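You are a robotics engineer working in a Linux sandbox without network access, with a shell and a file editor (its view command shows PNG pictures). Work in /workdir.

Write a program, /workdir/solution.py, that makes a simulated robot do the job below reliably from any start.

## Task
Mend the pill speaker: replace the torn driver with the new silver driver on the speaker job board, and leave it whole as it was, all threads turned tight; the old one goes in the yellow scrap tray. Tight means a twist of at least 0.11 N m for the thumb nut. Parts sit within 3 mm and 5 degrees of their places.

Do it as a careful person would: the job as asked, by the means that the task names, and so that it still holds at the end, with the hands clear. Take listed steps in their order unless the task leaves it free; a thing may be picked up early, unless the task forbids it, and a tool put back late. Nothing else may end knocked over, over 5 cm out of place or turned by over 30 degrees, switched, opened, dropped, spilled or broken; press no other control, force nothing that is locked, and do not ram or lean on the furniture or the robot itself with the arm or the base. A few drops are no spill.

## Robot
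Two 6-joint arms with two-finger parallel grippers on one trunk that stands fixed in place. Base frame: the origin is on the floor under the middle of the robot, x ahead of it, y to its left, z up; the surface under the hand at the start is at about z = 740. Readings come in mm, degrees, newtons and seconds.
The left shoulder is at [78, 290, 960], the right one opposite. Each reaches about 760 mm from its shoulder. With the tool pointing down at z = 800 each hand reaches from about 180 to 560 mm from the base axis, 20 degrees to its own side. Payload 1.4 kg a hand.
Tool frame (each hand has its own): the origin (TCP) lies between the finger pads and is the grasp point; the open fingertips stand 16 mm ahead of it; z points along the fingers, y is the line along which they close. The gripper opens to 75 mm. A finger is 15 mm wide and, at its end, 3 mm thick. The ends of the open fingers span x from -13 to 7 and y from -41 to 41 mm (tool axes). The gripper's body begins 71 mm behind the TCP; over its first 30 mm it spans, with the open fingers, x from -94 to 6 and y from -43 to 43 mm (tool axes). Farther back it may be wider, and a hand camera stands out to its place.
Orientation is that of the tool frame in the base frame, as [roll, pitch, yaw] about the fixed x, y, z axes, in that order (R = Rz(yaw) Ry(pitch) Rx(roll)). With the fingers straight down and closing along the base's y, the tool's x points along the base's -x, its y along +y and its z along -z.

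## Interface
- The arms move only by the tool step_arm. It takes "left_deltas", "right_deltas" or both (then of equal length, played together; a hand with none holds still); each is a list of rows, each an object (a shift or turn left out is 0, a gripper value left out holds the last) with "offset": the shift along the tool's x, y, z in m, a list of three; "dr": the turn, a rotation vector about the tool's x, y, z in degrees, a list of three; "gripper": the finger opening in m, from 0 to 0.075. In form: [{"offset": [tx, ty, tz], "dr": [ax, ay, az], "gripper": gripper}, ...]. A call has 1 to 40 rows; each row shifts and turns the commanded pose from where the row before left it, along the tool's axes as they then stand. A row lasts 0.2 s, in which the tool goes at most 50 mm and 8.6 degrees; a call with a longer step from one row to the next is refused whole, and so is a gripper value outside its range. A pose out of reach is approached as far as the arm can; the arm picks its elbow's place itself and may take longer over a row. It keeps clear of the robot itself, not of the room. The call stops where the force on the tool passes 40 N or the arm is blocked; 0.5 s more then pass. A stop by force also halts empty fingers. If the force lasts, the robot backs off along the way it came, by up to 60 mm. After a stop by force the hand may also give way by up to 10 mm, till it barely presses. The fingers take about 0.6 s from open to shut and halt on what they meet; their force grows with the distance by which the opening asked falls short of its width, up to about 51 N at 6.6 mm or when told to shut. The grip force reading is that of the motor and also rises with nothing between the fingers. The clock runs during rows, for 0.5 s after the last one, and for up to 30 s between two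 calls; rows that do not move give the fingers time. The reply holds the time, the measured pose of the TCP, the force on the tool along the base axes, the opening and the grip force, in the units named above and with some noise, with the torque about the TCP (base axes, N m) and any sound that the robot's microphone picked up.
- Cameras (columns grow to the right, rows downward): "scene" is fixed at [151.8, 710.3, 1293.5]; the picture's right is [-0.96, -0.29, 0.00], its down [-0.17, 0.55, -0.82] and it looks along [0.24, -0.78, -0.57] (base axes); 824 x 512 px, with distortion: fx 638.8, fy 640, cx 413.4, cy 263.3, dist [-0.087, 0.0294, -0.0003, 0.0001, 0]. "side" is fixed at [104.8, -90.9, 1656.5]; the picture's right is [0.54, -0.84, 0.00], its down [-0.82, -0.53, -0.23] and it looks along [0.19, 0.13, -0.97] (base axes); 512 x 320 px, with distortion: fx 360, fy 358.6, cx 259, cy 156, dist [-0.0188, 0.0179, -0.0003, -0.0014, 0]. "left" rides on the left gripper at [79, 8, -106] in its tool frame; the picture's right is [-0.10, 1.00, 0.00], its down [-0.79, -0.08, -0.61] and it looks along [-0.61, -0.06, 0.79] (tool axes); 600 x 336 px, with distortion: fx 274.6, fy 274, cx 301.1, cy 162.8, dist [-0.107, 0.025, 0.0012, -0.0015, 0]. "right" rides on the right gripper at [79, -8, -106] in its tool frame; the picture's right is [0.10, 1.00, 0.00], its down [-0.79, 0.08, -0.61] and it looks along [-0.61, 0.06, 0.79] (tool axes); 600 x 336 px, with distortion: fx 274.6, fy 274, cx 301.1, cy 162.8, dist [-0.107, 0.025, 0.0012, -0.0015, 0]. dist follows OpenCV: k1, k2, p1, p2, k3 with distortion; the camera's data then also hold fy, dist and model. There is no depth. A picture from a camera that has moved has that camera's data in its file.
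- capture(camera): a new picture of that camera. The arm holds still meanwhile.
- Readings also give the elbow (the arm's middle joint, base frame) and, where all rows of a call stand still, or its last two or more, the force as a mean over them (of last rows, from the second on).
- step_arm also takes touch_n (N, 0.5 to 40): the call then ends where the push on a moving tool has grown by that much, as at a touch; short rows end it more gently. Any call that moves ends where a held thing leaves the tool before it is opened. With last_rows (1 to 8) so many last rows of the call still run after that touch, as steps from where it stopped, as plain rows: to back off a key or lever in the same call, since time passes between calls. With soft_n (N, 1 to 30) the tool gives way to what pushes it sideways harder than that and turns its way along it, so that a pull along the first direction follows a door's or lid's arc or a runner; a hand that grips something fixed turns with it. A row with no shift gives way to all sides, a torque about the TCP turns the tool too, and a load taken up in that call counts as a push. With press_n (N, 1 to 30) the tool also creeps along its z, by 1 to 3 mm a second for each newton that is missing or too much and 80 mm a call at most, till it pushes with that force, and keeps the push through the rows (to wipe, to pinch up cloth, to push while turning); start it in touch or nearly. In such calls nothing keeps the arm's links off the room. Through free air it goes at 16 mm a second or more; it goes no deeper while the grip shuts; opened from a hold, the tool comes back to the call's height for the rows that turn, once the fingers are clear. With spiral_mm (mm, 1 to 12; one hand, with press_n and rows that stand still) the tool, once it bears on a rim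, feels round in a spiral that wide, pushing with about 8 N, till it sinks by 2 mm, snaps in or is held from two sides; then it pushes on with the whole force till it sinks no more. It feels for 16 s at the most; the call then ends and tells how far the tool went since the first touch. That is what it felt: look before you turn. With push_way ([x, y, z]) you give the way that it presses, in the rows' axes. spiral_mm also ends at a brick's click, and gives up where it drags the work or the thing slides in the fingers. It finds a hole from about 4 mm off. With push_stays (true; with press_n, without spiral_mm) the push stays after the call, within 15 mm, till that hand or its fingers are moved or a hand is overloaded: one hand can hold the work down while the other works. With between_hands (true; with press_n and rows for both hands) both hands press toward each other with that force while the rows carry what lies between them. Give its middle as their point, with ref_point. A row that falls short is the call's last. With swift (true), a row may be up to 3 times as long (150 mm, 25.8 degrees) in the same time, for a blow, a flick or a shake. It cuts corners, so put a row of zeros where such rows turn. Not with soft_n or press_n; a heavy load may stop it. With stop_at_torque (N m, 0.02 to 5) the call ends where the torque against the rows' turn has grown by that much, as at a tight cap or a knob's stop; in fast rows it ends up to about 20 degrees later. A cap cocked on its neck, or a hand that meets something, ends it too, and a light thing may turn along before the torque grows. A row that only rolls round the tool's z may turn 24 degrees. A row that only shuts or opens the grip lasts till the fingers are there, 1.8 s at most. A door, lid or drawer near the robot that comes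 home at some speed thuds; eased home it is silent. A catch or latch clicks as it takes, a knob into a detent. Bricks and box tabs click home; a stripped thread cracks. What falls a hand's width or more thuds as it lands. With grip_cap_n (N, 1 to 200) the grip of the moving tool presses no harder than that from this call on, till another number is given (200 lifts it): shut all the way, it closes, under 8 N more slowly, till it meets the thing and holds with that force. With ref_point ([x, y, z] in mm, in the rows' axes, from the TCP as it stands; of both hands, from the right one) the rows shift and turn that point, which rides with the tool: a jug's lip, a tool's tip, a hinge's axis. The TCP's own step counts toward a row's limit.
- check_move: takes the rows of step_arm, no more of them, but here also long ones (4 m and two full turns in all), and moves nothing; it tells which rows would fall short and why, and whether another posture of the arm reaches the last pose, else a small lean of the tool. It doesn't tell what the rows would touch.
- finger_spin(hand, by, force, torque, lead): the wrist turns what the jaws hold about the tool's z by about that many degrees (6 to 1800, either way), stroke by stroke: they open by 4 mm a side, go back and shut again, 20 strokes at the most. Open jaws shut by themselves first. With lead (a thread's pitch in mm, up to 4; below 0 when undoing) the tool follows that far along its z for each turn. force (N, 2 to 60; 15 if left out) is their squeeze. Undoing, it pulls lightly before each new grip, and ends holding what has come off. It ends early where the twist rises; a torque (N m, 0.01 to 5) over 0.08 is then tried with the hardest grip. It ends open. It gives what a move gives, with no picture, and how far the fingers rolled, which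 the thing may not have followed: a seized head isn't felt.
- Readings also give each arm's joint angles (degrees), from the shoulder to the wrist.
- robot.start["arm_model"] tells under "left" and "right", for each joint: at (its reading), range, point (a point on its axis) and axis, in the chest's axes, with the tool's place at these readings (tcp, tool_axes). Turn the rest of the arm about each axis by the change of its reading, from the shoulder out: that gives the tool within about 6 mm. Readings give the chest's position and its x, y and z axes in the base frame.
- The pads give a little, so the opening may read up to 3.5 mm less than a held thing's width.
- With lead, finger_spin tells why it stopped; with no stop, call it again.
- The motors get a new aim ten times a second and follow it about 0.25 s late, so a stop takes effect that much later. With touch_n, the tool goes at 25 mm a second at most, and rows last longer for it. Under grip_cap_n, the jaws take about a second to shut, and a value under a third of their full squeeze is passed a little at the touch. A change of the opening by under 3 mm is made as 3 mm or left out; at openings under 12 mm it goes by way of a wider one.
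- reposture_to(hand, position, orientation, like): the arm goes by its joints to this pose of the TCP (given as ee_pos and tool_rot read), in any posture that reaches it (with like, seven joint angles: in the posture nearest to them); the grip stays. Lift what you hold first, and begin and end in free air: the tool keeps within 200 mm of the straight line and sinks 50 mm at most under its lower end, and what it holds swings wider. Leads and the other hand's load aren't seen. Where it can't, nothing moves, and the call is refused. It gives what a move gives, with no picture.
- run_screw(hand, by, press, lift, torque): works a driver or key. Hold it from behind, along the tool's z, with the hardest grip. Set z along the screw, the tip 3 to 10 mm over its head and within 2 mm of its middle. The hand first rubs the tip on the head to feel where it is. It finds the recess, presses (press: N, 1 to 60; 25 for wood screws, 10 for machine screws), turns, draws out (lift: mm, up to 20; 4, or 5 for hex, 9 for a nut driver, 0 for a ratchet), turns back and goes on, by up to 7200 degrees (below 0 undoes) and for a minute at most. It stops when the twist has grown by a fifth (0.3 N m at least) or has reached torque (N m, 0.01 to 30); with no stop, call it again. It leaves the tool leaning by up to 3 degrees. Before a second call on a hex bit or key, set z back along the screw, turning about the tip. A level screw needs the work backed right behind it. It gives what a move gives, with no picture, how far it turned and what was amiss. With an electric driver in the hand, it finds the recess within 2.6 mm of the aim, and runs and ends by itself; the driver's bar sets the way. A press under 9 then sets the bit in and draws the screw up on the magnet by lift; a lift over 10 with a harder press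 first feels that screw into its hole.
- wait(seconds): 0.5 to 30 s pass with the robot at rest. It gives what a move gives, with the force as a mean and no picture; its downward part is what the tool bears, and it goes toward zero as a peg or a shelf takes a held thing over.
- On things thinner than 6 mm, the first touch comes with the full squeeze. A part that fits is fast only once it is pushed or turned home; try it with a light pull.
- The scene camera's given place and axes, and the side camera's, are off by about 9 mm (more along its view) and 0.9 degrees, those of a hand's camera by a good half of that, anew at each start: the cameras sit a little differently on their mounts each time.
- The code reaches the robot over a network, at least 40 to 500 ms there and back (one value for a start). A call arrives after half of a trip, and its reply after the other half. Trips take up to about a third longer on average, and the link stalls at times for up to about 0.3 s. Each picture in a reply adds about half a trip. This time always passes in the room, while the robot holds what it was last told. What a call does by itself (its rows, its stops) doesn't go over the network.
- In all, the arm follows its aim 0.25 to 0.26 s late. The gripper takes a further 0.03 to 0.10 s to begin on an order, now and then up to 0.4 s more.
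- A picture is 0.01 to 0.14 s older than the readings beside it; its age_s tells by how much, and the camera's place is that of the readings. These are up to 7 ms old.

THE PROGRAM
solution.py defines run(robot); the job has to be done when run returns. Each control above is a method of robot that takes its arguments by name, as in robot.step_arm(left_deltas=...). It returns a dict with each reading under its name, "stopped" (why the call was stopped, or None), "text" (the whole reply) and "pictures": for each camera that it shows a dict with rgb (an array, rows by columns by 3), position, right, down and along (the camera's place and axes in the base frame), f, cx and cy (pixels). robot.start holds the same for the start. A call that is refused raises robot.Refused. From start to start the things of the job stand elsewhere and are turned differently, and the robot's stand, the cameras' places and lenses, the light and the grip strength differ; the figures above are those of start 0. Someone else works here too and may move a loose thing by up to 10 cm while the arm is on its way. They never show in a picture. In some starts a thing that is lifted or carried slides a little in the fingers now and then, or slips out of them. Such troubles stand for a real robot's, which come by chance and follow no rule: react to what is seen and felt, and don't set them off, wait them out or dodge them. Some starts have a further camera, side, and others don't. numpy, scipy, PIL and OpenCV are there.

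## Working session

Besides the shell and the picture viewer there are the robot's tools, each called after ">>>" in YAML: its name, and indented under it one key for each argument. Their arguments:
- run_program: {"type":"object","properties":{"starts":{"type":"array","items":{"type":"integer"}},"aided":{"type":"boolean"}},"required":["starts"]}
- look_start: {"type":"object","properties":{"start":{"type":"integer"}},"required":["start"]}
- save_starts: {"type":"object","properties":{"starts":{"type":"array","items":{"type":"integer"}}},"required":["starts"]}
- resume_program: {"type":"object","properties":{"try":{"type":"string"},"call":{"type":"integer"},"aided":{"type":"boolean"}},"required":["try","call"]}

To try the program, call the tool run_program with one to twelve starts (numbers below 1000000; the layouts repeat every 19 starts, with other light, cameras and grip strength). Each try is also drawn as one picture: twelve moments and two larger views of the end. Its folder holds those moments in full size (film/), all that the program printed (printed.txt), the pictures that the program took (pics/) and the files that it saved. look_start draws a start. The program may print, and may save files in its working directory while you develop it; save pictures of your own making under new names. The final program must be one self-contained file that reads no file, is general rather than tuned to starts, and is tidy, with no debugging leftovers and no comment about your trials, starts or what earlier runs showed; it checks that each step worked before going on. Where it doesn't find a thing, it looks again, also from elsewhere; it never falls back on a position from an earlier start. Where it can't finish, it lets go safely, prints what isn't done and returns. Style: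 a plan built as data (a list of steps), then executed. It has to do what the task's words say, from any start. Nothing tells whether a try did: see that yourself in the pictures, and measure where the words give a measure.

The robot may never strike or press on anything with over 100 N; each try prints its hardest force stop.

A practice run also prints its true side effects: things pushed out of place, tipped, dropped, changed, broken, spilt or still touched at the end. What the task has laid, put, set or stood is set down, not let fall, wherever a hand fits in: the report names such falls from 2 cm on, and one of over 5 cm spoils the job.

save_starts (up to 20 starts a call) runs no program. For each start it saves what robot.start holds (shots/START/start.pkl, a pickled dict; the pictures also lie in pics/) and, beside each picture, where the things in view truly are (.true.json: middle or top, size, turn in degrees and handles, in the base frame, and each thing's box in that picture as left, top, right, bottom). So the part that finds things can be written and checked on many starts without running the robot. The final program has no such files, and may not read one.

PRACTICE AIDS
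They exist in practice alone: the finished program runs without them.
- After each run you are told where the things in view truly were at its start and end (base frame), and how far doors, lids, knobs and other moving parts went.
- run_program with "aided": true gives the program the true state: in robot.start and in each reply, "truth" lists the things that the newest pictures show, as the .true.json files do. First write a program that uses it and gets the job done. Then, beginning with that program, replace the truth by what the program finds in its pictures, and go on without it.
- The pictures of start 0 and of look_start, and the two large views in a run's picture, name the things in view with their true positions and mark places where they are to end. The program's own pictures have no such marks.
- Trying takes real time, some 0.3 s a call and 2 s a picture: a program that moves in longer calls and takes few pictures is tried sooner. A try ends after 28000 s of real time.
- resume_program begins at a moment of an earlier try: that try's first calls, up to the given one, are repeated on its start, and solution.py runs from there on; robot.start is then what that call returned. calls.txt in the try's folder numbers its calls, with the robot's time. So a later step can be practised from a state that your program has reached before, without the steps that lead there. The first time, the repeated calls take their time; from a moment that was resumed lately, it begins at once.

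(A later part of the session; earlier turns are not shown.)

>>> run_program:
  starts: [32,33,35,22,19,24,30,21,23,29,36,20]
  aided: true

```text
start 32: the program ran to its end; ended at 1385 s after 603 calls; force stops 0; side effects: none; picture: runs/067_start32/film.png
truly, at the start (base frame, mm): pill speaker housing middle [408.0, 74.0, 776.0], turned -95.0 degrees; silver driver middle [418.0, 285.0, 762.0], turned 111.0 degrees; pill speaker grille middle [408.0, 74.0, 790.0], turned -95.0 degrees; yellow scrap tray top [287.0, -31.0, 753.0], turned -94.0 degrees; scrap tray middle [287.0, -31.0, 759.0], turned 86.0 degrees; speaker job board middle [309.0, 88.0, 744.0], turned -91.0 degrees; parts rest middle [214.0, 90.0, 756.0], turned -91.0 degrees; wooden caddy middle [421.0, -380.0, 762.0], turned -90.0 degrees; speaker leaflet middle [628.0, 59.0, 873.0], turned -90.0 degrees
truly, at the end (base frame, mm): pill speaker housing middle [404.0, 73.0, 776.0], turned -96.0 degrees; silver driver middle [409.0, 120.0, 775.0], turned 175.0 degrees; pill speaker grille middle [404.0, 73.0, 790.0], turned -96.0 degrees; torn driver middle [292.0, -32.0, 766.0], turned 177.0 degrees; yellow scrap tray top [287.0, -31.0, 753.0], turned -94.0 degrees; solder reel middle [181.0, -290.0, 754.0], turned -85.0 degrees; wooden caddy middle [421.0, -380.0, 762.0], turned -90.0 degrees; parts rest middle [214.0, 90.0, 756.0], turned -91.0 degrees; speaker job board middle [309.0, 88.0, 744.0], turned -91.0 degrees; scrap tray middle [287.0, -31.0, 759.0], turned 86.0 degrees; blue cloth middle [597.0, 434.0, 762.0], its own corners [[616.0, 372.0, 741.0], [536.0, 341.0, 758.0], [568.0, 497.0, 741.0], [738.0, 389.0, 760.0]], 19% lying open
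DONE call 603 t 1384.8

start 33: the program ran to its end; ended at 1338 s after 564 calls; force stops 0; side effects: none; picture: runs/067_start33/film.png
truly, at the start (base frame, mm): pill speaker housing middle [473.0, 199.0, 776.0], turned -93.0 degrees; silver driver middle [344.0, 269.0, 762.0], turned 108.0 degrees; pill speaker grille middle [473.0, 199.0, 790.0], turned -93.0 degrees; yellow scrap tray top [364.0, -78.0, 753.0], turned -40.0 degrees; parts rest middle [250.0, 56.0, 756.0], turned -90.0 degrees; scrap tray middle [364.0, -78.0, 759.0], turned 140.0 degrees; speaker job board middle [345.0, 57.0, 744.0], turned -90.0 degrees; solder reel middle [231.0, -340.0, 754.0], turned -85.0 degrees; speaker leaflet middle [649.0, -20.0, 873.0], turned -84.0 degrees; blue cloth middle [647.0, 384.0, 762.0], its own corners [[666.0, 322.0, 741.0], [586.0, 292.0, 758.0], [618.0, 447.0, 741.0], [788.0, 339.0, 760.0]], 19% lying open; solder reel middle [231.0, -426.0, 754.0], turned -94.0 degrees
truly, at the end (base frame, mm): pill speaker housing middle [472.0, 200.0, 776.0], turned -92.0 degrees; silver driver middle [473.0, 248.0, 775.0], turned 177.0 degrees; pill speaker grille middle [472.0, 200.0, 790.0], turned -93.0 degrees; torn driver middle [358.0, -84.0, 766.0], turned 50.0 degrees; yellow scrap tray top [364.0, -78.0, 753.0], turned -40.0 degrees; solder reel middle [231.0, -340.0, 754.0], turned -85.0 degrees; solder reel middle [231.0, -426.0, 754.0], turned -94.0 degrees; flux tin middle [231.0, -510.0, 755.0], turned -90.0 degrees; wooden caddy middle [471.0, -430.0, 762.0], turned -90.0 degrees; scrap tray middle [364.0, -78.0, 759.0], turned 140.0 degrees; parts rest middle [250.0, 56.0, 756.0], turned -90.0 degrees; speaker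 job board middle [345.0, 57.0, 744.0], turned -90.0 degrees; blue cloth middle [647.0, 384.0, 762.0], its own corners [[666.0, 322.0, 741.0], [586.0, 292.0, 758.0], [618.0, 447.0, 741.0], [788.0, 339.0, 760.0]], 19% lying open
DONE call 564 t 1338.1

start 35: the program ran to its end; ended at 1114 s after 546 calls; force stops 0; side effects: none; picture: runs/067_start35/film.png
truly, at the start (base frame, mm): pill speaker housing middle [273.0, 263.0, 776.0], turned -83.0 degrees; silver driver middle [367.0, 139.0, 762.0], turned -5.0 degrees; pill speaker grille middle [273.0, 263.0, 790.0], turned -83.0 degrees; yellow scrap tray top [412.0, -80.0, 753.0], turned 53.0 degrees; parts rest middle [246.0, 87.0, 756.0], turned -89.0 degrees; speaker job board middle [341.0, 88.0, 744.0], turned -89.0 degrees; scrap tray middle [412.0, -80.0, 759.0], turned -127.0 degrees; solder reel middle [231.0, -290.0, 754.0], turned -85.0 degrees; speaker leaflet middle [653.0, 75.0, 873.0], turned -90.0 degrees; blue cloth middle [647.0, 434.0, 762.0], its own corners [[666.0, 372.0, 741.0], [586.0, 341.0, 758.0], [618.0, 497.0, 741.0], [788.0, 389.0, 760.0]], 19% lying open
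truly, at the end (base frame, mm): pill speaker housing middle [449.0, 139.0, 776.0], turned -89.0 degrees; silver driver middle [448.0, 187.0, 775.0], turned -89.0 degrees; silver driver middle [449.0, 91.0, 775.0], turned -89.0 degrees; driver gasket middle [449.0, 140.0, 787.0], turned -89.0 degrees; clamp plate middle [449.0, 140.0, 796.0], turned -89.0 degrees; thumb nut middle [478.0, 380.0, 754.0], turned -58.0 degrees; thumb nut middle [450.0, 55.0, 804.0], turned 145.0 degrees; pill speaker grille middle [287.0, -78.0, 768.0], turned -119.0 degrees; torn driver middle [405.0, -86.0, 766.0], turned -128.0 degrees; yellow scrap tray top [412.0, -80.0, 753.0], turned 53.0 degrees; speaker job board middle [341.0, 88.0, 744.0], turned -89.0 degrees; scrap tray middle [412.0, -80.0, 759.0], turned -127.0 degrees; speaker leaflet middle [653.0, 75.0, 873.0], turned -90.0 degrees; solder reel middle [231.0, -290.0, 754.0], turned -85.0 degrees; solder reel middle [231.0, -376.0, 754.0], turned -94.0 degrees; parts rest middle [246.0, 87.0, 756.0], turned -89.0 degrees
    trouble: the left arm can't reach [420. -74. 828.]
    trouble: the second nut isn't on its stud
    trouble: the second nut isn't on its stud
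    trouble: the second nut isn't on its stud
FAILED at 14 screw the second thumb nut tight call 546

start 22: the program ran to its end; ended at 1385 s after 702 calls; force stops 0; side effects: none; picture: runs/067_start22/film.png
truly, at the start (base frame, mm): pill speaker housing middle [501.0, 98.0, 776.0], turned -69.0 degrees; silver driver middle [461.0, 424.0, 762.0], turned -14.0 degrees; pill speaker grille middle [501.0, 98.0, 790.0], turned -69.0 degrees; yellow scrap tray top [509.0, -87.0, 753.0], turned 89.0 degrees; parts rest middle [358.0, 151.0, 756.0], turned -91.0 degrees; speaker job board middle [453.0, 149.0, 744.0], turned -91.0 degrees; solder reel middle [331.0, -240.0, 754.0], turned -85.0 degrees; scrap tray middle [509.0, -87.0, 759.0], turned -91.0 degrees; solder reel middle [331.0, -326.0, 754.0], turned -94.0 degrees; flux tin middle [331.0, -410.0, 755.0], turned -90.0 degrees
truly, at the end (base frame, mm): pill speaker housing middle [504.0, 101.0, 776.0], turned -68.0 degrees; silver driver middle [487.0, 146.0, 775.0], turned 23.0 degrees; pill speaker grille middle [504.0, 101.0, 790.0], turned -68.0 degrees; torn driver middle [517.0, -87.0, 766.0], turned 118.0 degrees; yellow scrap tray top [509.0, -87.0, 753.0], turned 89.0 degrees; solder reel middle [331.0, -326.0, 754.0], turned -94.0 degrees; solder reel middle [331.0, -240.0, 754.0], turned -85.0 degrees; flux tin middle [331.0, -410.0, 755.0], turned -90.0 degrees; parts rest middle [358.0, 151.0, 756.0], turned -91.0 degrees; speaker job board middle [453.0, 149.0, 744.0], turned -91.0 degrees; wooden caddy middle [571.0, -330.0, 762.0], turned -90.0 degrees; scrap tray middle [509.0, -87.0, 759.0], turned -91.0 degrees
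    trouble: the left arm can't reach [471. 157. 851.]
    trouble: the left arm stopped in row 25 (left hand): the held thing left the tool
DONE call 702 t 1385.0

start 19: the program ran to its end; ended at 1594 s after 648 calls; force stops 0; side effects: none; picture: runs/067_start19/film.png
truly, at the start (base frame, mm): pill speaker housing middle [405.0, 91.0, 776.0], turned -109.0 degrees; silver driver middle [323.0, 259.0, 762.0], turned -83.0 degrees; pill speaker grille middle [405.0, 91.0, 790.0], turned -109.0 degrees; yellow scrap tray top [291.0, -118.0, 753.0], turned 148.0 degrees; scrap tray middle [291.0, -118.0, 759.0], turned -32.0 degrees; parts rest middle [220.0, 44.0, 756.0], turned -89.0 degrees; speaker job board middle [315.0, 46.0, 744.0], turned -89.0 degrees; speaker leaflet middle [612.0, 61.0, 873.0], turned -90.0 degrees; solder reel middle [181.0, -340.0, 754.0], turned -85.0 degrees; blue cloth middle [597.0, 384.0, 762.0], its own corners [[616.0, 322.0, 741.0], [536.0, 291.0, 758.0], [568.0, 447.0, 741.0], [738.0, 339.0, 760.0]], 19% lying open
truly, at the end (base frame, mm): pill speaker housing middle [398.0, 94.0, 776.0], turned -110.0 degrees; silver driver middle [415.0, 139.0, 775.0], turned -19.0 degrees; pill speaker grille middle [398.0, 94.0, 790.0], turned -110.0 degrees; torn driver middle [297.0, -115.0, 766.0], turned -152.0 degrees; yellow scrap tray top [291.0, -118.0, 753.0], turned 148.0 degrees; solder reel middle [181.0, -340.0, 754.0], turned -85.0 degrees; solder reel middle [181.0, -426.0, 754.0], turned -94.0 degrees; wooden caddy middle [421.0, -430.0, 762.0], turned -90.0 degrees; scrap tray middle [291.0, -118.0, 759.0], turned -32.0 degrees; parts rest middle [220.0, 44.0, 756.0], turned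 -89.0 degrees; speaker job board middle [315.0, 46.0, 744.0], turned -89.0 degrees; blue cloth middle [597.0, 384.0, 762.0], its own corners [[616.0, 322.0, 741.0], [536.0, 291.0, 758.0], [568.0, 447.0, 741.0], [738.0, 339.0, 760.0]], 19% lying open; speaker leaflet middle [612.0, 61.0, 873.0], turned -90.0 degrees
    trouble: the first nut isn't on its stud
DONE call 648 t 1593.6

start 24: the program ran to its end; ended at 1281 s after 581 calls; force stops 0; side effects: none; picture: runs/067_start24/film.png
truly, at the start (base frame, mm): pill speaker housing middle [450.0, 127.0, 776.0], turned -66.0 degrees; silver driver middle [466.0, 359.0, 762.0], turned 80.0 degrees; pill speaker grille middle [450.0, 127.0, 790.0], turned -66.0 degrees; yellow scrap tray top [420.0, -82.0, 753.0], turned 91.0 degrees; parts rest middle [261.0, 150.0, 756.0], turned -89.0 degrees; speaker job board middle [356.0, 151.0, 744.0], turned -89.0 degrees; solder reel middle [231.0, -240.0, 754.0], turned -85.0 degrees; scrap tray middle [420.0, -82.0, 759.0], turned -89.0 degrees; solder reel middle [231.0, -326.0, 754.0], turned -94.0 degrees; flux tin middle [231.0, -410.0, 755.0], turned -90.0 degrees; wooden caddy middle [471.0, -330.0, 762.0], turned -90.0 degrees
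truly, at the end (base frame, mm): pill speaker housing middle [451.0, 127.0, 776.0], turned -65.0 degrees; pill speaker grille middle [451.0, 127.0, 790.0], turned -65.0 degrees; torn driver middle [421.0, -79.0, 766.0], turned 61.0 degrees; yellow scrap tray top [421.0, -82.0, 753.0], turned 91.0 degrees; solder reel middle [231.0, -326.0, 754.0], turned -94.0 degrees; flux tin middle [231.0, -410.0, 755.0], turned -90.0 degrees; solder reel middle [231.0, -240.0, 754.0], turned -85.0 degrees; parts rest middle [261.0, 150.0, 756.0], turned -89.0 degrees; speaker job board middle [356.0, 152.0, 744.0], turned -89.0 degrees; wooden caddy middle [471.0, -330.0, 762.0], turned -90.0 degrees; scrap tray middle [421.0, -82.0, 759.0], turned -89.0 degrees
DONE call 581 t 1280.8

start 30: the program ran to its end; ended at 586 s after 296 calls; force stops 0; side effects: pill nut a is still touched; picture: runs/067_start30/film.png
truly, at the start (base frame, mm): pill speaker housing middle [402.0, 87.0, 776.0], turned -79.0 degrees; silver driver middle [422.0, 287.0, 762.0], turned -58.0 degrees; pill speaker grille middle [402.0, 87.0, 790.0], turned -79.0 degrees; yellow scrap tray top [433.0, -106.0, 753.0], turned 95.0 degrees; parts rest middle [267.0, 54.0, 756.0], turned -89.0 degrees; scrap tray middle [433.0, -106.0, 759.0], turned -85.0 degrees; speaker job board middle [362.0, 55.0, 744.0], turned -89.0 degrees; solder reel middle [231.0, -340.0, 754.0], turned -85.0 degrees; solder reel middle [231.0, -426.0, 754.0], turned -94.0 degrees; speaker leaflet middle [657.0, 33.0, 873.0], turned -89.0 degrees
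truly, at the end (base frame, mm): pill speaker housing middle [405.0, 239.0, 776.0], turned -25.0 degrees; silver driver middle [427.0, 292.0, 762.0], turned -38.0 degrees; silver driver middle [448.0, 218.0, 775.0], turned -25.0 degrees; driver gasket middle [405.0, 239.0, 787.0], turned -25.0 degrees; clamp plate middle [405.0, 239.0, 796.0], turned -25.0 degrees; thumb nut middle [321.0, 279.0, 804.0], turned 173.0 degrees; thumb nut middle [489.0, 199.0, 799.0], turned -25.0 degrees; pill speaker grille middle [540.0, 178.0, 772.0], turned -91.0 degrees; torn driver middle [361.0, 259.0, 775.0], turned -25.0 degrees; yellow scrap tray top [433.0, -106.0, 753.0], turned 95.0 degrees; solder reel middle [231.0, -340.0, 754.0], turned -85.0 degrees; parts rest middle [267.0, 54.0, 756.0], turned -89.0 degrees; speaker job board middle [362.0, 55.0, 744.0], turned -89.0 degrees; solder reel middle [231.0, -426.0, 754.0], turned -94.0 degrees; flux tin middle [231.0, -510.0, 755.0], turned -90.0 degrees; wooden caddy middle [471.0, -430.0, 762.0], turned -90.0 degrees
    trouble: the left arm stopped in row 7 (left hand): the held thing left the tool
    trouble: the speaker isn't where it was
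    trouble: the left arm stopped in row 12 (left hand): the held thing left the tool
FAILED at 5 unscrew the first thumb nut call 296

start 21: the program ran to its end; ended at 1572 s after 686 calls; force stops 0; side effects: none; picture: runs/067_start21/film.png
truly, at the start (base frame, mm): pill speaker housing middle [447.0, 82.0, 776.0], turned -104.0 degrees; silver driver middle [300.0, 217.0, 762.0], turned -39.0 degrees; pill speaker grille middle [447.0, 82.0, 790.0], turned -104.0 degrees; yellow scrap tray top [454.0, -115.0, 753.0], turned -135.0 degrees; parts rest middle [264.0, 46.0, 756.0], turned -92.0 degrees; speaker job board middle [359.0, 43.0, 744.0], turned -92.0 degrees; scrap tray middle [454.0, -115.0, 759.0], turned 45.0 degrees; solder reel middle [231.0, -340.0, 754.0], turned -85.0 degrees; solder reel middle [231.0, -426.0, 754.0], turned -94.0 degrees; speaker leaflet middle [677.0, 7.0, 873.0], turned -92.0 degrees
truly, at the end (base frame, mm): pill speaker housing middle [444.0, 81.0, 776.0], turned -105.0 degrees; silver driver middle [456.0, 127.0, 775.0], turned -14.0 degrees; pill speaker grille middle [444.0, 81.0, 790.0], turned -105.0 degrees; torn driver middle [451.0, -116.0, 766.0], turned -133.0 degrees; yellow scrap tray top [454.0, -115.0, 753.0], turned -135.0 degrees; solder reel middle [231.0, -340.0, 754.0], turned -85.0 degrees; solder reel middle [231.0, -426.0, 754.0], turned -94.0 degrees; flux tin middle [231.0, -510.0, 755.0], turned -90.0 degrees; wooden caddy middle [471.0, -430.0, 762.0], turned -90.0 degrees; parts rest middle [264.0, 46.0, 756.0], turned -92.0 degrees; scrap tray middle [454.0, -115.0, 759.0], turned 45.0 degrees; speaker job board middle [359.0, 43.0, 744.0], turned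 -92.0 degrees; blue cloth middle [647.0, 384.0, 762.0], its own corners [[666.0, 322.0, 741.0], [586.0, 291.0, 758.0], [618.0, 447.0, 741.0], [788.0, 339.0, 760.0]], 19% lying open
    trouble: the first nut isn't on its stud
DONE call 686 t 1572.2

start 23: the program ran to its end; ended at 1398 s after 663 calls; force stops 0; side effects: none; picture: runs/067_start23/film.png
truly, at the start (base frame, mm): pill speaker housing middle [508.0, 34.0, 776.0], turned -96.0 degrees; silver driver middle [382.0, 114.0, 762.0], turned 41.0 degrees; pill speaker grille middle [508.0, 34.0, 790.0], turned -96.0 degrees; yellow scrap tray top [411.0, -195.0, 753.0], turned -60.0 degrees; parts rest middle [310.0, -5.0, 756.0], turned -91.0 degrees; speaker job board middle [405.0, -7.0, 744.0], turned -91.0 degrees; scrap tray middle [411.0, -195.0, 759.0], turned 120.0 degrees; solder reel middle [281.0, -390.0, 754.0], turned -85.0 degrees
truly, at the end (base frame, mm): pill speaker housing middle [504.0, 33.0, 776.0], turned -96.0 degrees; silver driver middle [509.0, 81.0, 775.0], turned -97.0 degrees; pill speaker grille middle [504.0, 33.0, 790.0], turned -96.0 degrees; torn driver middle [407.0, -195.0, 766.0], turned -59.0 degrees; yellow scrap tray top [411.0, -195.0, 753.0], turned -60.0 degrees; solder reel middle [281.0, -390.0, 754.0], turned -85.0 degrees; solder reel middle [281.0, -476.0, 754.0], turned -94.0 degrees; scrap tray middle [411.0, -195.0, 759.0], turned 120.0 degrees; flux tin middle [281.0, -560.0, 755.0], turned -90.0 degrees; wooden caddy middle [521.0, -480.0, 762.0], turned -90.0 degrees; parts rest middle [310.0, -5.0, 756.0], turned -91.0 degrees; speaker job board middle [405.0, -7.0, 744.0], turned -91.0 degrees
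    trouble: the speaker isn't where it was
DONE call 663 t 1398.0

start 29: the program ran to its end; ended at 1566 s after 757 calls; force stops 0; side effects: pill grille is still touched; picture: runs/067_start29/film.png
truly, at the start (base frame, mm): pill speaker housing middle [416.0, 349.0, 776.0], turned -94.0 degrees; silver driver middle [577.0, 414.0, 762.0], turned -157.0 degrees; pill speaker grille middle [416.0, 349.0, 790.0], turned -94.0 degrees; yellow scrap tray top [558.0, 112.0, 753.0], turned -45.0 degrees; parts rest middle [369.0, 158.0, 756.0], turned -89.0 degrees; speaker job board middle [464.0, 159.0, 744.0], turned -89.0 degrees; solder reel middle [331.0, -240.0, 754.0], turned -85.0 degrees; scrap tray middle [558.0, 112.0, 759.0], turned 135.0 degrees; solder reel middle [331.0, -326.0, 754.0], turned -94.0 degrees
truly, at the end (base frame, mm): pill speaker housing middle [476.0, 315.0, 778.0], turned -77.0 degrees; silver driver middle [466.0, 362.0, 776.0], turned 12.0 degrees; pill speaker grille middle [477.0, 315.0, 791.0], turned -77.0 degrees; torn driver middle [557.0, 108.0, 766.0], turned -165.0 degrees; yellow scrap tray top [558.0, 112.0, 753.0], turned -45.0 degrees; speaker job board middle [464.0, 159.0, 744.0], turned -89.0 degrees; parts rest middle [370.0, 159.0, 756.0], turned -89.0 degrees; solder reel middle [331.0, -326.0, 754.0], turned -94.0 degrees; flux tin middle [331.0, -410.0, 755.0], turned -90.0 degrees; solder reel middle [331.0, -240.0, 754.0], turned -85.0 degrees; scrap tray middle [558.0, 112.0, 759.0], turned 135.0 degrees; blue cloth middle [747.0, 484.0, 762.0], its own corners [[766.0, 422.0, 741.0], [686.0, 391.0, 758.0], [718.0, 547.0, 741.0], [888.0, 439.0, 760.0]], 19% lying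 open; wooden caddy middle [571.0, -330.0, 762.0], turned -90.0 degrees; speaker leaflet middle [768.0, 32.0, 873.0], turned -88.0 degrees
    trouble: the left arm can't reach [458. -50. 810.]
    trouble: the left arm can't reach [559. 113. 806.]
    trouble: the left arm can't reach [457. -50. 804.]
    trouble: the left arm is held back
    trouble: the left arm is held back
    trouble: the left arm is held back
FAILED at 17 stand the speaker where it was call 757

start 36: the program ran to its end; ended at 722 s after 326 calls; force stops 0; side effects: pill gasket is still touched; picture: runs/067_start36/film.png
truly, at the start (base frame, mm): pill speaker housing middle [469.0, -21.0, 776.0], turned -104.0 degrees; silver driver middle [468.0, 266.0, 762.0], turned -127.0 degrees; pill speaker grille middle [469.0, -21.0, 790.0], turned -104.0 degrees; yellow scrap tray top [469.0, -231.0, 753.0], turned 91.0 degrees; parts rest middle [312.0, 3.0, 756.0], turned -89.0 degrees; speaker job board middle [407.0, 4.0, 744.0], turned -89.0 degrees; scrap tray middle [469.0, -231.0, 759.0], turned -89.0 degrees; solder reel middle [281.0, -390.0, 754.0], turned -85.0 degrees; solder reel middle [281.0, -476.0, 754.0], turned -94.0 degrees
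truly, at the end (base frame, mm): pill speaker housing middle [295.0, 166.0, 776.0], turned -103.0 degrees; silver driver middle [468.0, 266.0, 762.0], turned -127.0 degrees; silver driver middle [284.0, 119.0, 775.0], turned -103.0 degrees; driver gasket middle [292.0, 167.0, 840.0], turned -103.0 degrees; clamp plate middle [328.0, -130.0, 755.0], turned -45.0 degrees; thumb nut middle [394.0, 292.0, 754.0], turned 77.0 degrees; thumb nut middle [436.0, 193.0, 754.0], turned 111.0 degrees; pill speaker grille middle [419.0, 62.0, 768.0], turned -60.0 degrees; torn driver middle [306.0, 212.0, 775.0], turned -103.0 degrees; yellow scrap tray top [470.0, -231.0, 753.0], turned 91.0 degrees; parts rest middle [312.0, 3.0, 756.0], turned -89.0 degrees; solder reel middle [281.0, -390.0, 754.0], turned -85.0 degrees; speaker job board middle [407.0, 4.0, 744.0], turned -89.0 degrees; solder reel middle [281.0, -476.0, 754.0], turned -94.0 degrees; scrap tray middle [470.0, -231.0, 759.0], turned -89.0 degrees; flux tin middle [281.0, -560.0, 755.0], turned -90.0 degrees
    trouble: the new driver isn't to be found
    trouble: there is no room for the gasket
    trouble: there is no room for the gasket
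    trouble: there is no room for the gasket
FAILED at 8 take the gasket out call 326

start 20: the program ran to its end; ended at 1070 s after 548 calls; force stops 0; side effects: none; picture: runs/067_start20/film.png
truly, at the start (base frame, mm): pill speaker housing middle [526.0, 89.0, 776.0], turned -63.0 degrees; silver driver middle [494.0, 327.0, 762.0], turned -148.0 degrees; pill speaker grille middle [526.0, 89.0, 790.0], turned -63.0 degrees; yellow scrap tray top [521.0, -138.0, 753.0], turned 90.0 degrees; parts rest middle [368.0, 98.0, 756.0], turned -90.0 degrees; speaker job board middle [463.0, 97.0, 744.0], turned -90.0 degrees; solder reel middle [331.0, -290.0, 754.0], turned -85.0 degrees; scrap tray middle [521.0, -138.0, 759.0], turned -90.0 degrees; solder reel middle [331.0, -376.0, 754.0], turned -94.0 degrees
truly, at the end (base frame, mm): pill speaker housing middle [502.0, 177.0, 776.0], turned -106.0 degrees; silver driver middle [515.0, 223.0, 775.0], turned 165.0 degrees; silver driver middle [490.0, 131.0, 775.0], turned -105.0 degrees; driver gasket middle [502.0, 176.0, 789.0], turned -106.0 degrees; clamp plate middle [501.0, 176.0, 798.0], turned -106.0 degrees; thumb nut middle [572.0, 343.0, 754.0], turned -53.0 degrees; thumb nut middle [388.0, 18.0, 759.0], turned 23.0 degrees; pill speaker grille middle [454.0, -13.0, 768.0], turned -165.0 degrees; torn driver middle [520.0, -128.0, 766.0], turned 2.0 degrees; yellow scrap tray top [522.0, -138.0, 753.0], turned 90.0 degrees; speaker job board middle [463.0, 97.0, 744.0], turned -90.0 degrees; parts rest middle [368.0, 98.0, 756.0], turned -90.0 degrees; solder reel middle [331.0, -290.0, 754.0], turned -85.0 degrees; solder reel middle [331.0, -376.0, 754.0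], turned -94.0 degrees; scrap tray middle [522.0, -138.0, 759.0], turned -90.0 degrees; flux tin middle [331.0, -460.0, 755.0], turned -90.0 degrees
    trouble: the left arm can't reach [534. 385. 805.]
    trouble: the second nut isn't on its stud
    trouble: the second nut isn't on its stud
FAILED at 14 screw the second thumb nut tight call 548
```

```bash
cd /workdir
for s in 35 20 19 21 22 23 29 30 36; do echo "--- $s"; grep -E "TROUBLE" runs/067_start$s/log.txt | sed -E 's/_run_module_as_main:[0-9]+\///; s/_run_code:[0-9]+\///; s/<module>:[0-9]+\///' | cut -c12-190; done
```

```text
--- 35
the left arm can't reach [420. -74. 828.]  @ scrap:1961/put:1590/let_go:1564/move:678/path:650/lead:622
the second nut isn't on its stud  @ put_in:1968/screw:1885/swing_back:1832/see_nut:1815
the second nut isn't on its stud  @ put_in:1968/screw:1882/over_nut:1824/see_nut:1815
the second nut isn't on its stud  @ put_in:1968/screw:1882/over_nut:1824/see_nut:1815
--- 20
the left arm can't reach [534. 385. 805.]  @ fetch:1612/pick:1526/travel:939/cross:958/move:678/path:650/lead:622
the second nut isn't on its stud  @ put_in:1968/screw:1895/swing_back:1832/see_nut:1815
the second nut isn't on its stud  @ put_in:1968/screw:1882/over_nut:1824/see_nut:1815
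--- 19
the first nut isn't on its stud  @ put_in:1968/screw:1895/swing_back:1832/see_nut:1815
--- 21
the first nut isn't on its stud  @ put_in:1968/screw:1894/see_nut:1815
--- 22
the left arm can't reach [471. 157. 851.]  @ take_out:1949/pick:1526/travel:939/cross:958/move:678/path:650/lead:622
the left arm stopped in row 25 (left hand): the held thing left the tool  @ put_in:1968/screw:1892/stroke:1808/send:2139/send:659
--- 23
the speaker isn't where it was  @ put_in:1968/screw:1884/start_nut:1871/insert:1665/see:1235
--- 29
the left arm can't reach [458. -50. 810.]  @ take_out:1951/set_aside:1603/put:1590/let_go:1564/move:678/path:650/lead:622
the left arm can't reach [559. 113. 806.]  @ scrap:1961/put:1573/travel:939/cross:958/move:678/path:650/lead:622
the left arm can't reach [457. -50. 804.]  @ fetch:1612/pick:1526/travel:939/cross:958/move:678/path:650/lead:622
the left arm is held back  @ put_back:1984/carry_speaker:1626/put:1573/travel:939/cross:958/move:679/followed:691
the left arm is held back  @ set_aside:1603/put:1573/travel:939/cross:958/move:679/followed:693/followed:691
the left arm is held back  @ free_hands:2009/set_aside:1603/put:1573/travel:939/cross:958/move:679/followed:691
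--- 30
the left arm stopped in row 7 (left hand): the held thing left the tool  @ take_out:1944/unscrew:1862/comes_off:1843/move:678/send:2139/send:659
the speaker isn't where it was  @ take_out:1944/unscrew:1862/comes_off:1841/see:1235
the left arm stopped in row 12 (left hand): the held thing left the tool  @ take_out:1944/unscrew:1861/stroke:1808/send:2139/send:659
--- 36
the new driver isn't to be found  @ survey:1175/locate:1196
there is no room for the gasket  @ take_out:1951/set_aside:1602
there is no room for the gasket  @ regroup:2013/free_hands:2009/set_aside:1602
there is no room for the gasket  @ regroup:2013/free_hands:2009/set_aside:1602
```

```bash
cd /workdir && for s in 35 20; do echo "--- $s"; awk '/==== s14/,/regroup/' runs/067_start$s/log.txt | cut -c1-170 | head -30; done
```

```text
--- 35
==== s14 call 440 t 924 cpu 57
# screw the second thumb nut tight
  reallot c440 t924
    -> 20 cpu 0.0
  screw c440 t924 second nut
  start_nut c440 t924 second nut
  pick c440 t924 second nut left ease 20
      c442 l second nut  [456.4 322.4 748.6] -0.1 d [ 0.8  0.3 -0.2  0.  -0.  -0. ] ag 0.89
      c445 l second nut  [456.4 322.5 748.4] -0.0 d [ 0.1  0.1 -0.3 -0.   0.   0. ] ag 0.93
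      c448 l second nut (held)  [456.8 322.8 747.5] -0.1 d [ 0.1  0.8 -0.  -0.  -0.  -0. ] ag 0.88
  insert c449 t940 left [-92.8   0.   50. ] -113
      c451 l second nut (held)  [457.5  74.4 819.2] -22.5 d [ 0.1 -0.2 -6.3  0.   0.  -0. ] ag 0.68
      c451 l speaker  [449.  144.3 748.6] 90.1 d [ 0.8 -1.2 -0.4  0.1 -0.  -0.1] ag 0.77
      c455 l second nut (held)  [449.1  50.3 808.3] -22.5 d [ 0.1 -0.2  0.3  0.  -0.   0. ] ag 0.72
      c459 l second nut NONE [449.4  62.6 798. ] 90.1 d [ 0.3 11.2  0.   0.   0.   0. ] ag 0.29
   TROUBLE the second nut isn't on its stud  @ put_in:1968/screw:1885/swing_back:1832/see_nut:1815
  regroup c459 t964
--- 20
==== s14 call 443 t 892 cpu 60
# screw the second thumb nut tight
  reallot c443 t892
    -> 20 cpu 0.0
  screw c443 t892 second nut
  start_nut c443 t892 second nut
  pick c443 t892 second nut left ease 20
   TROUBLE the left arm can't reach [534. 385. 805.]  @ fetch:1612/pick:1526/travel:939/cross:958/move:678/path:650/lead:622
  regroup c443 t892
```

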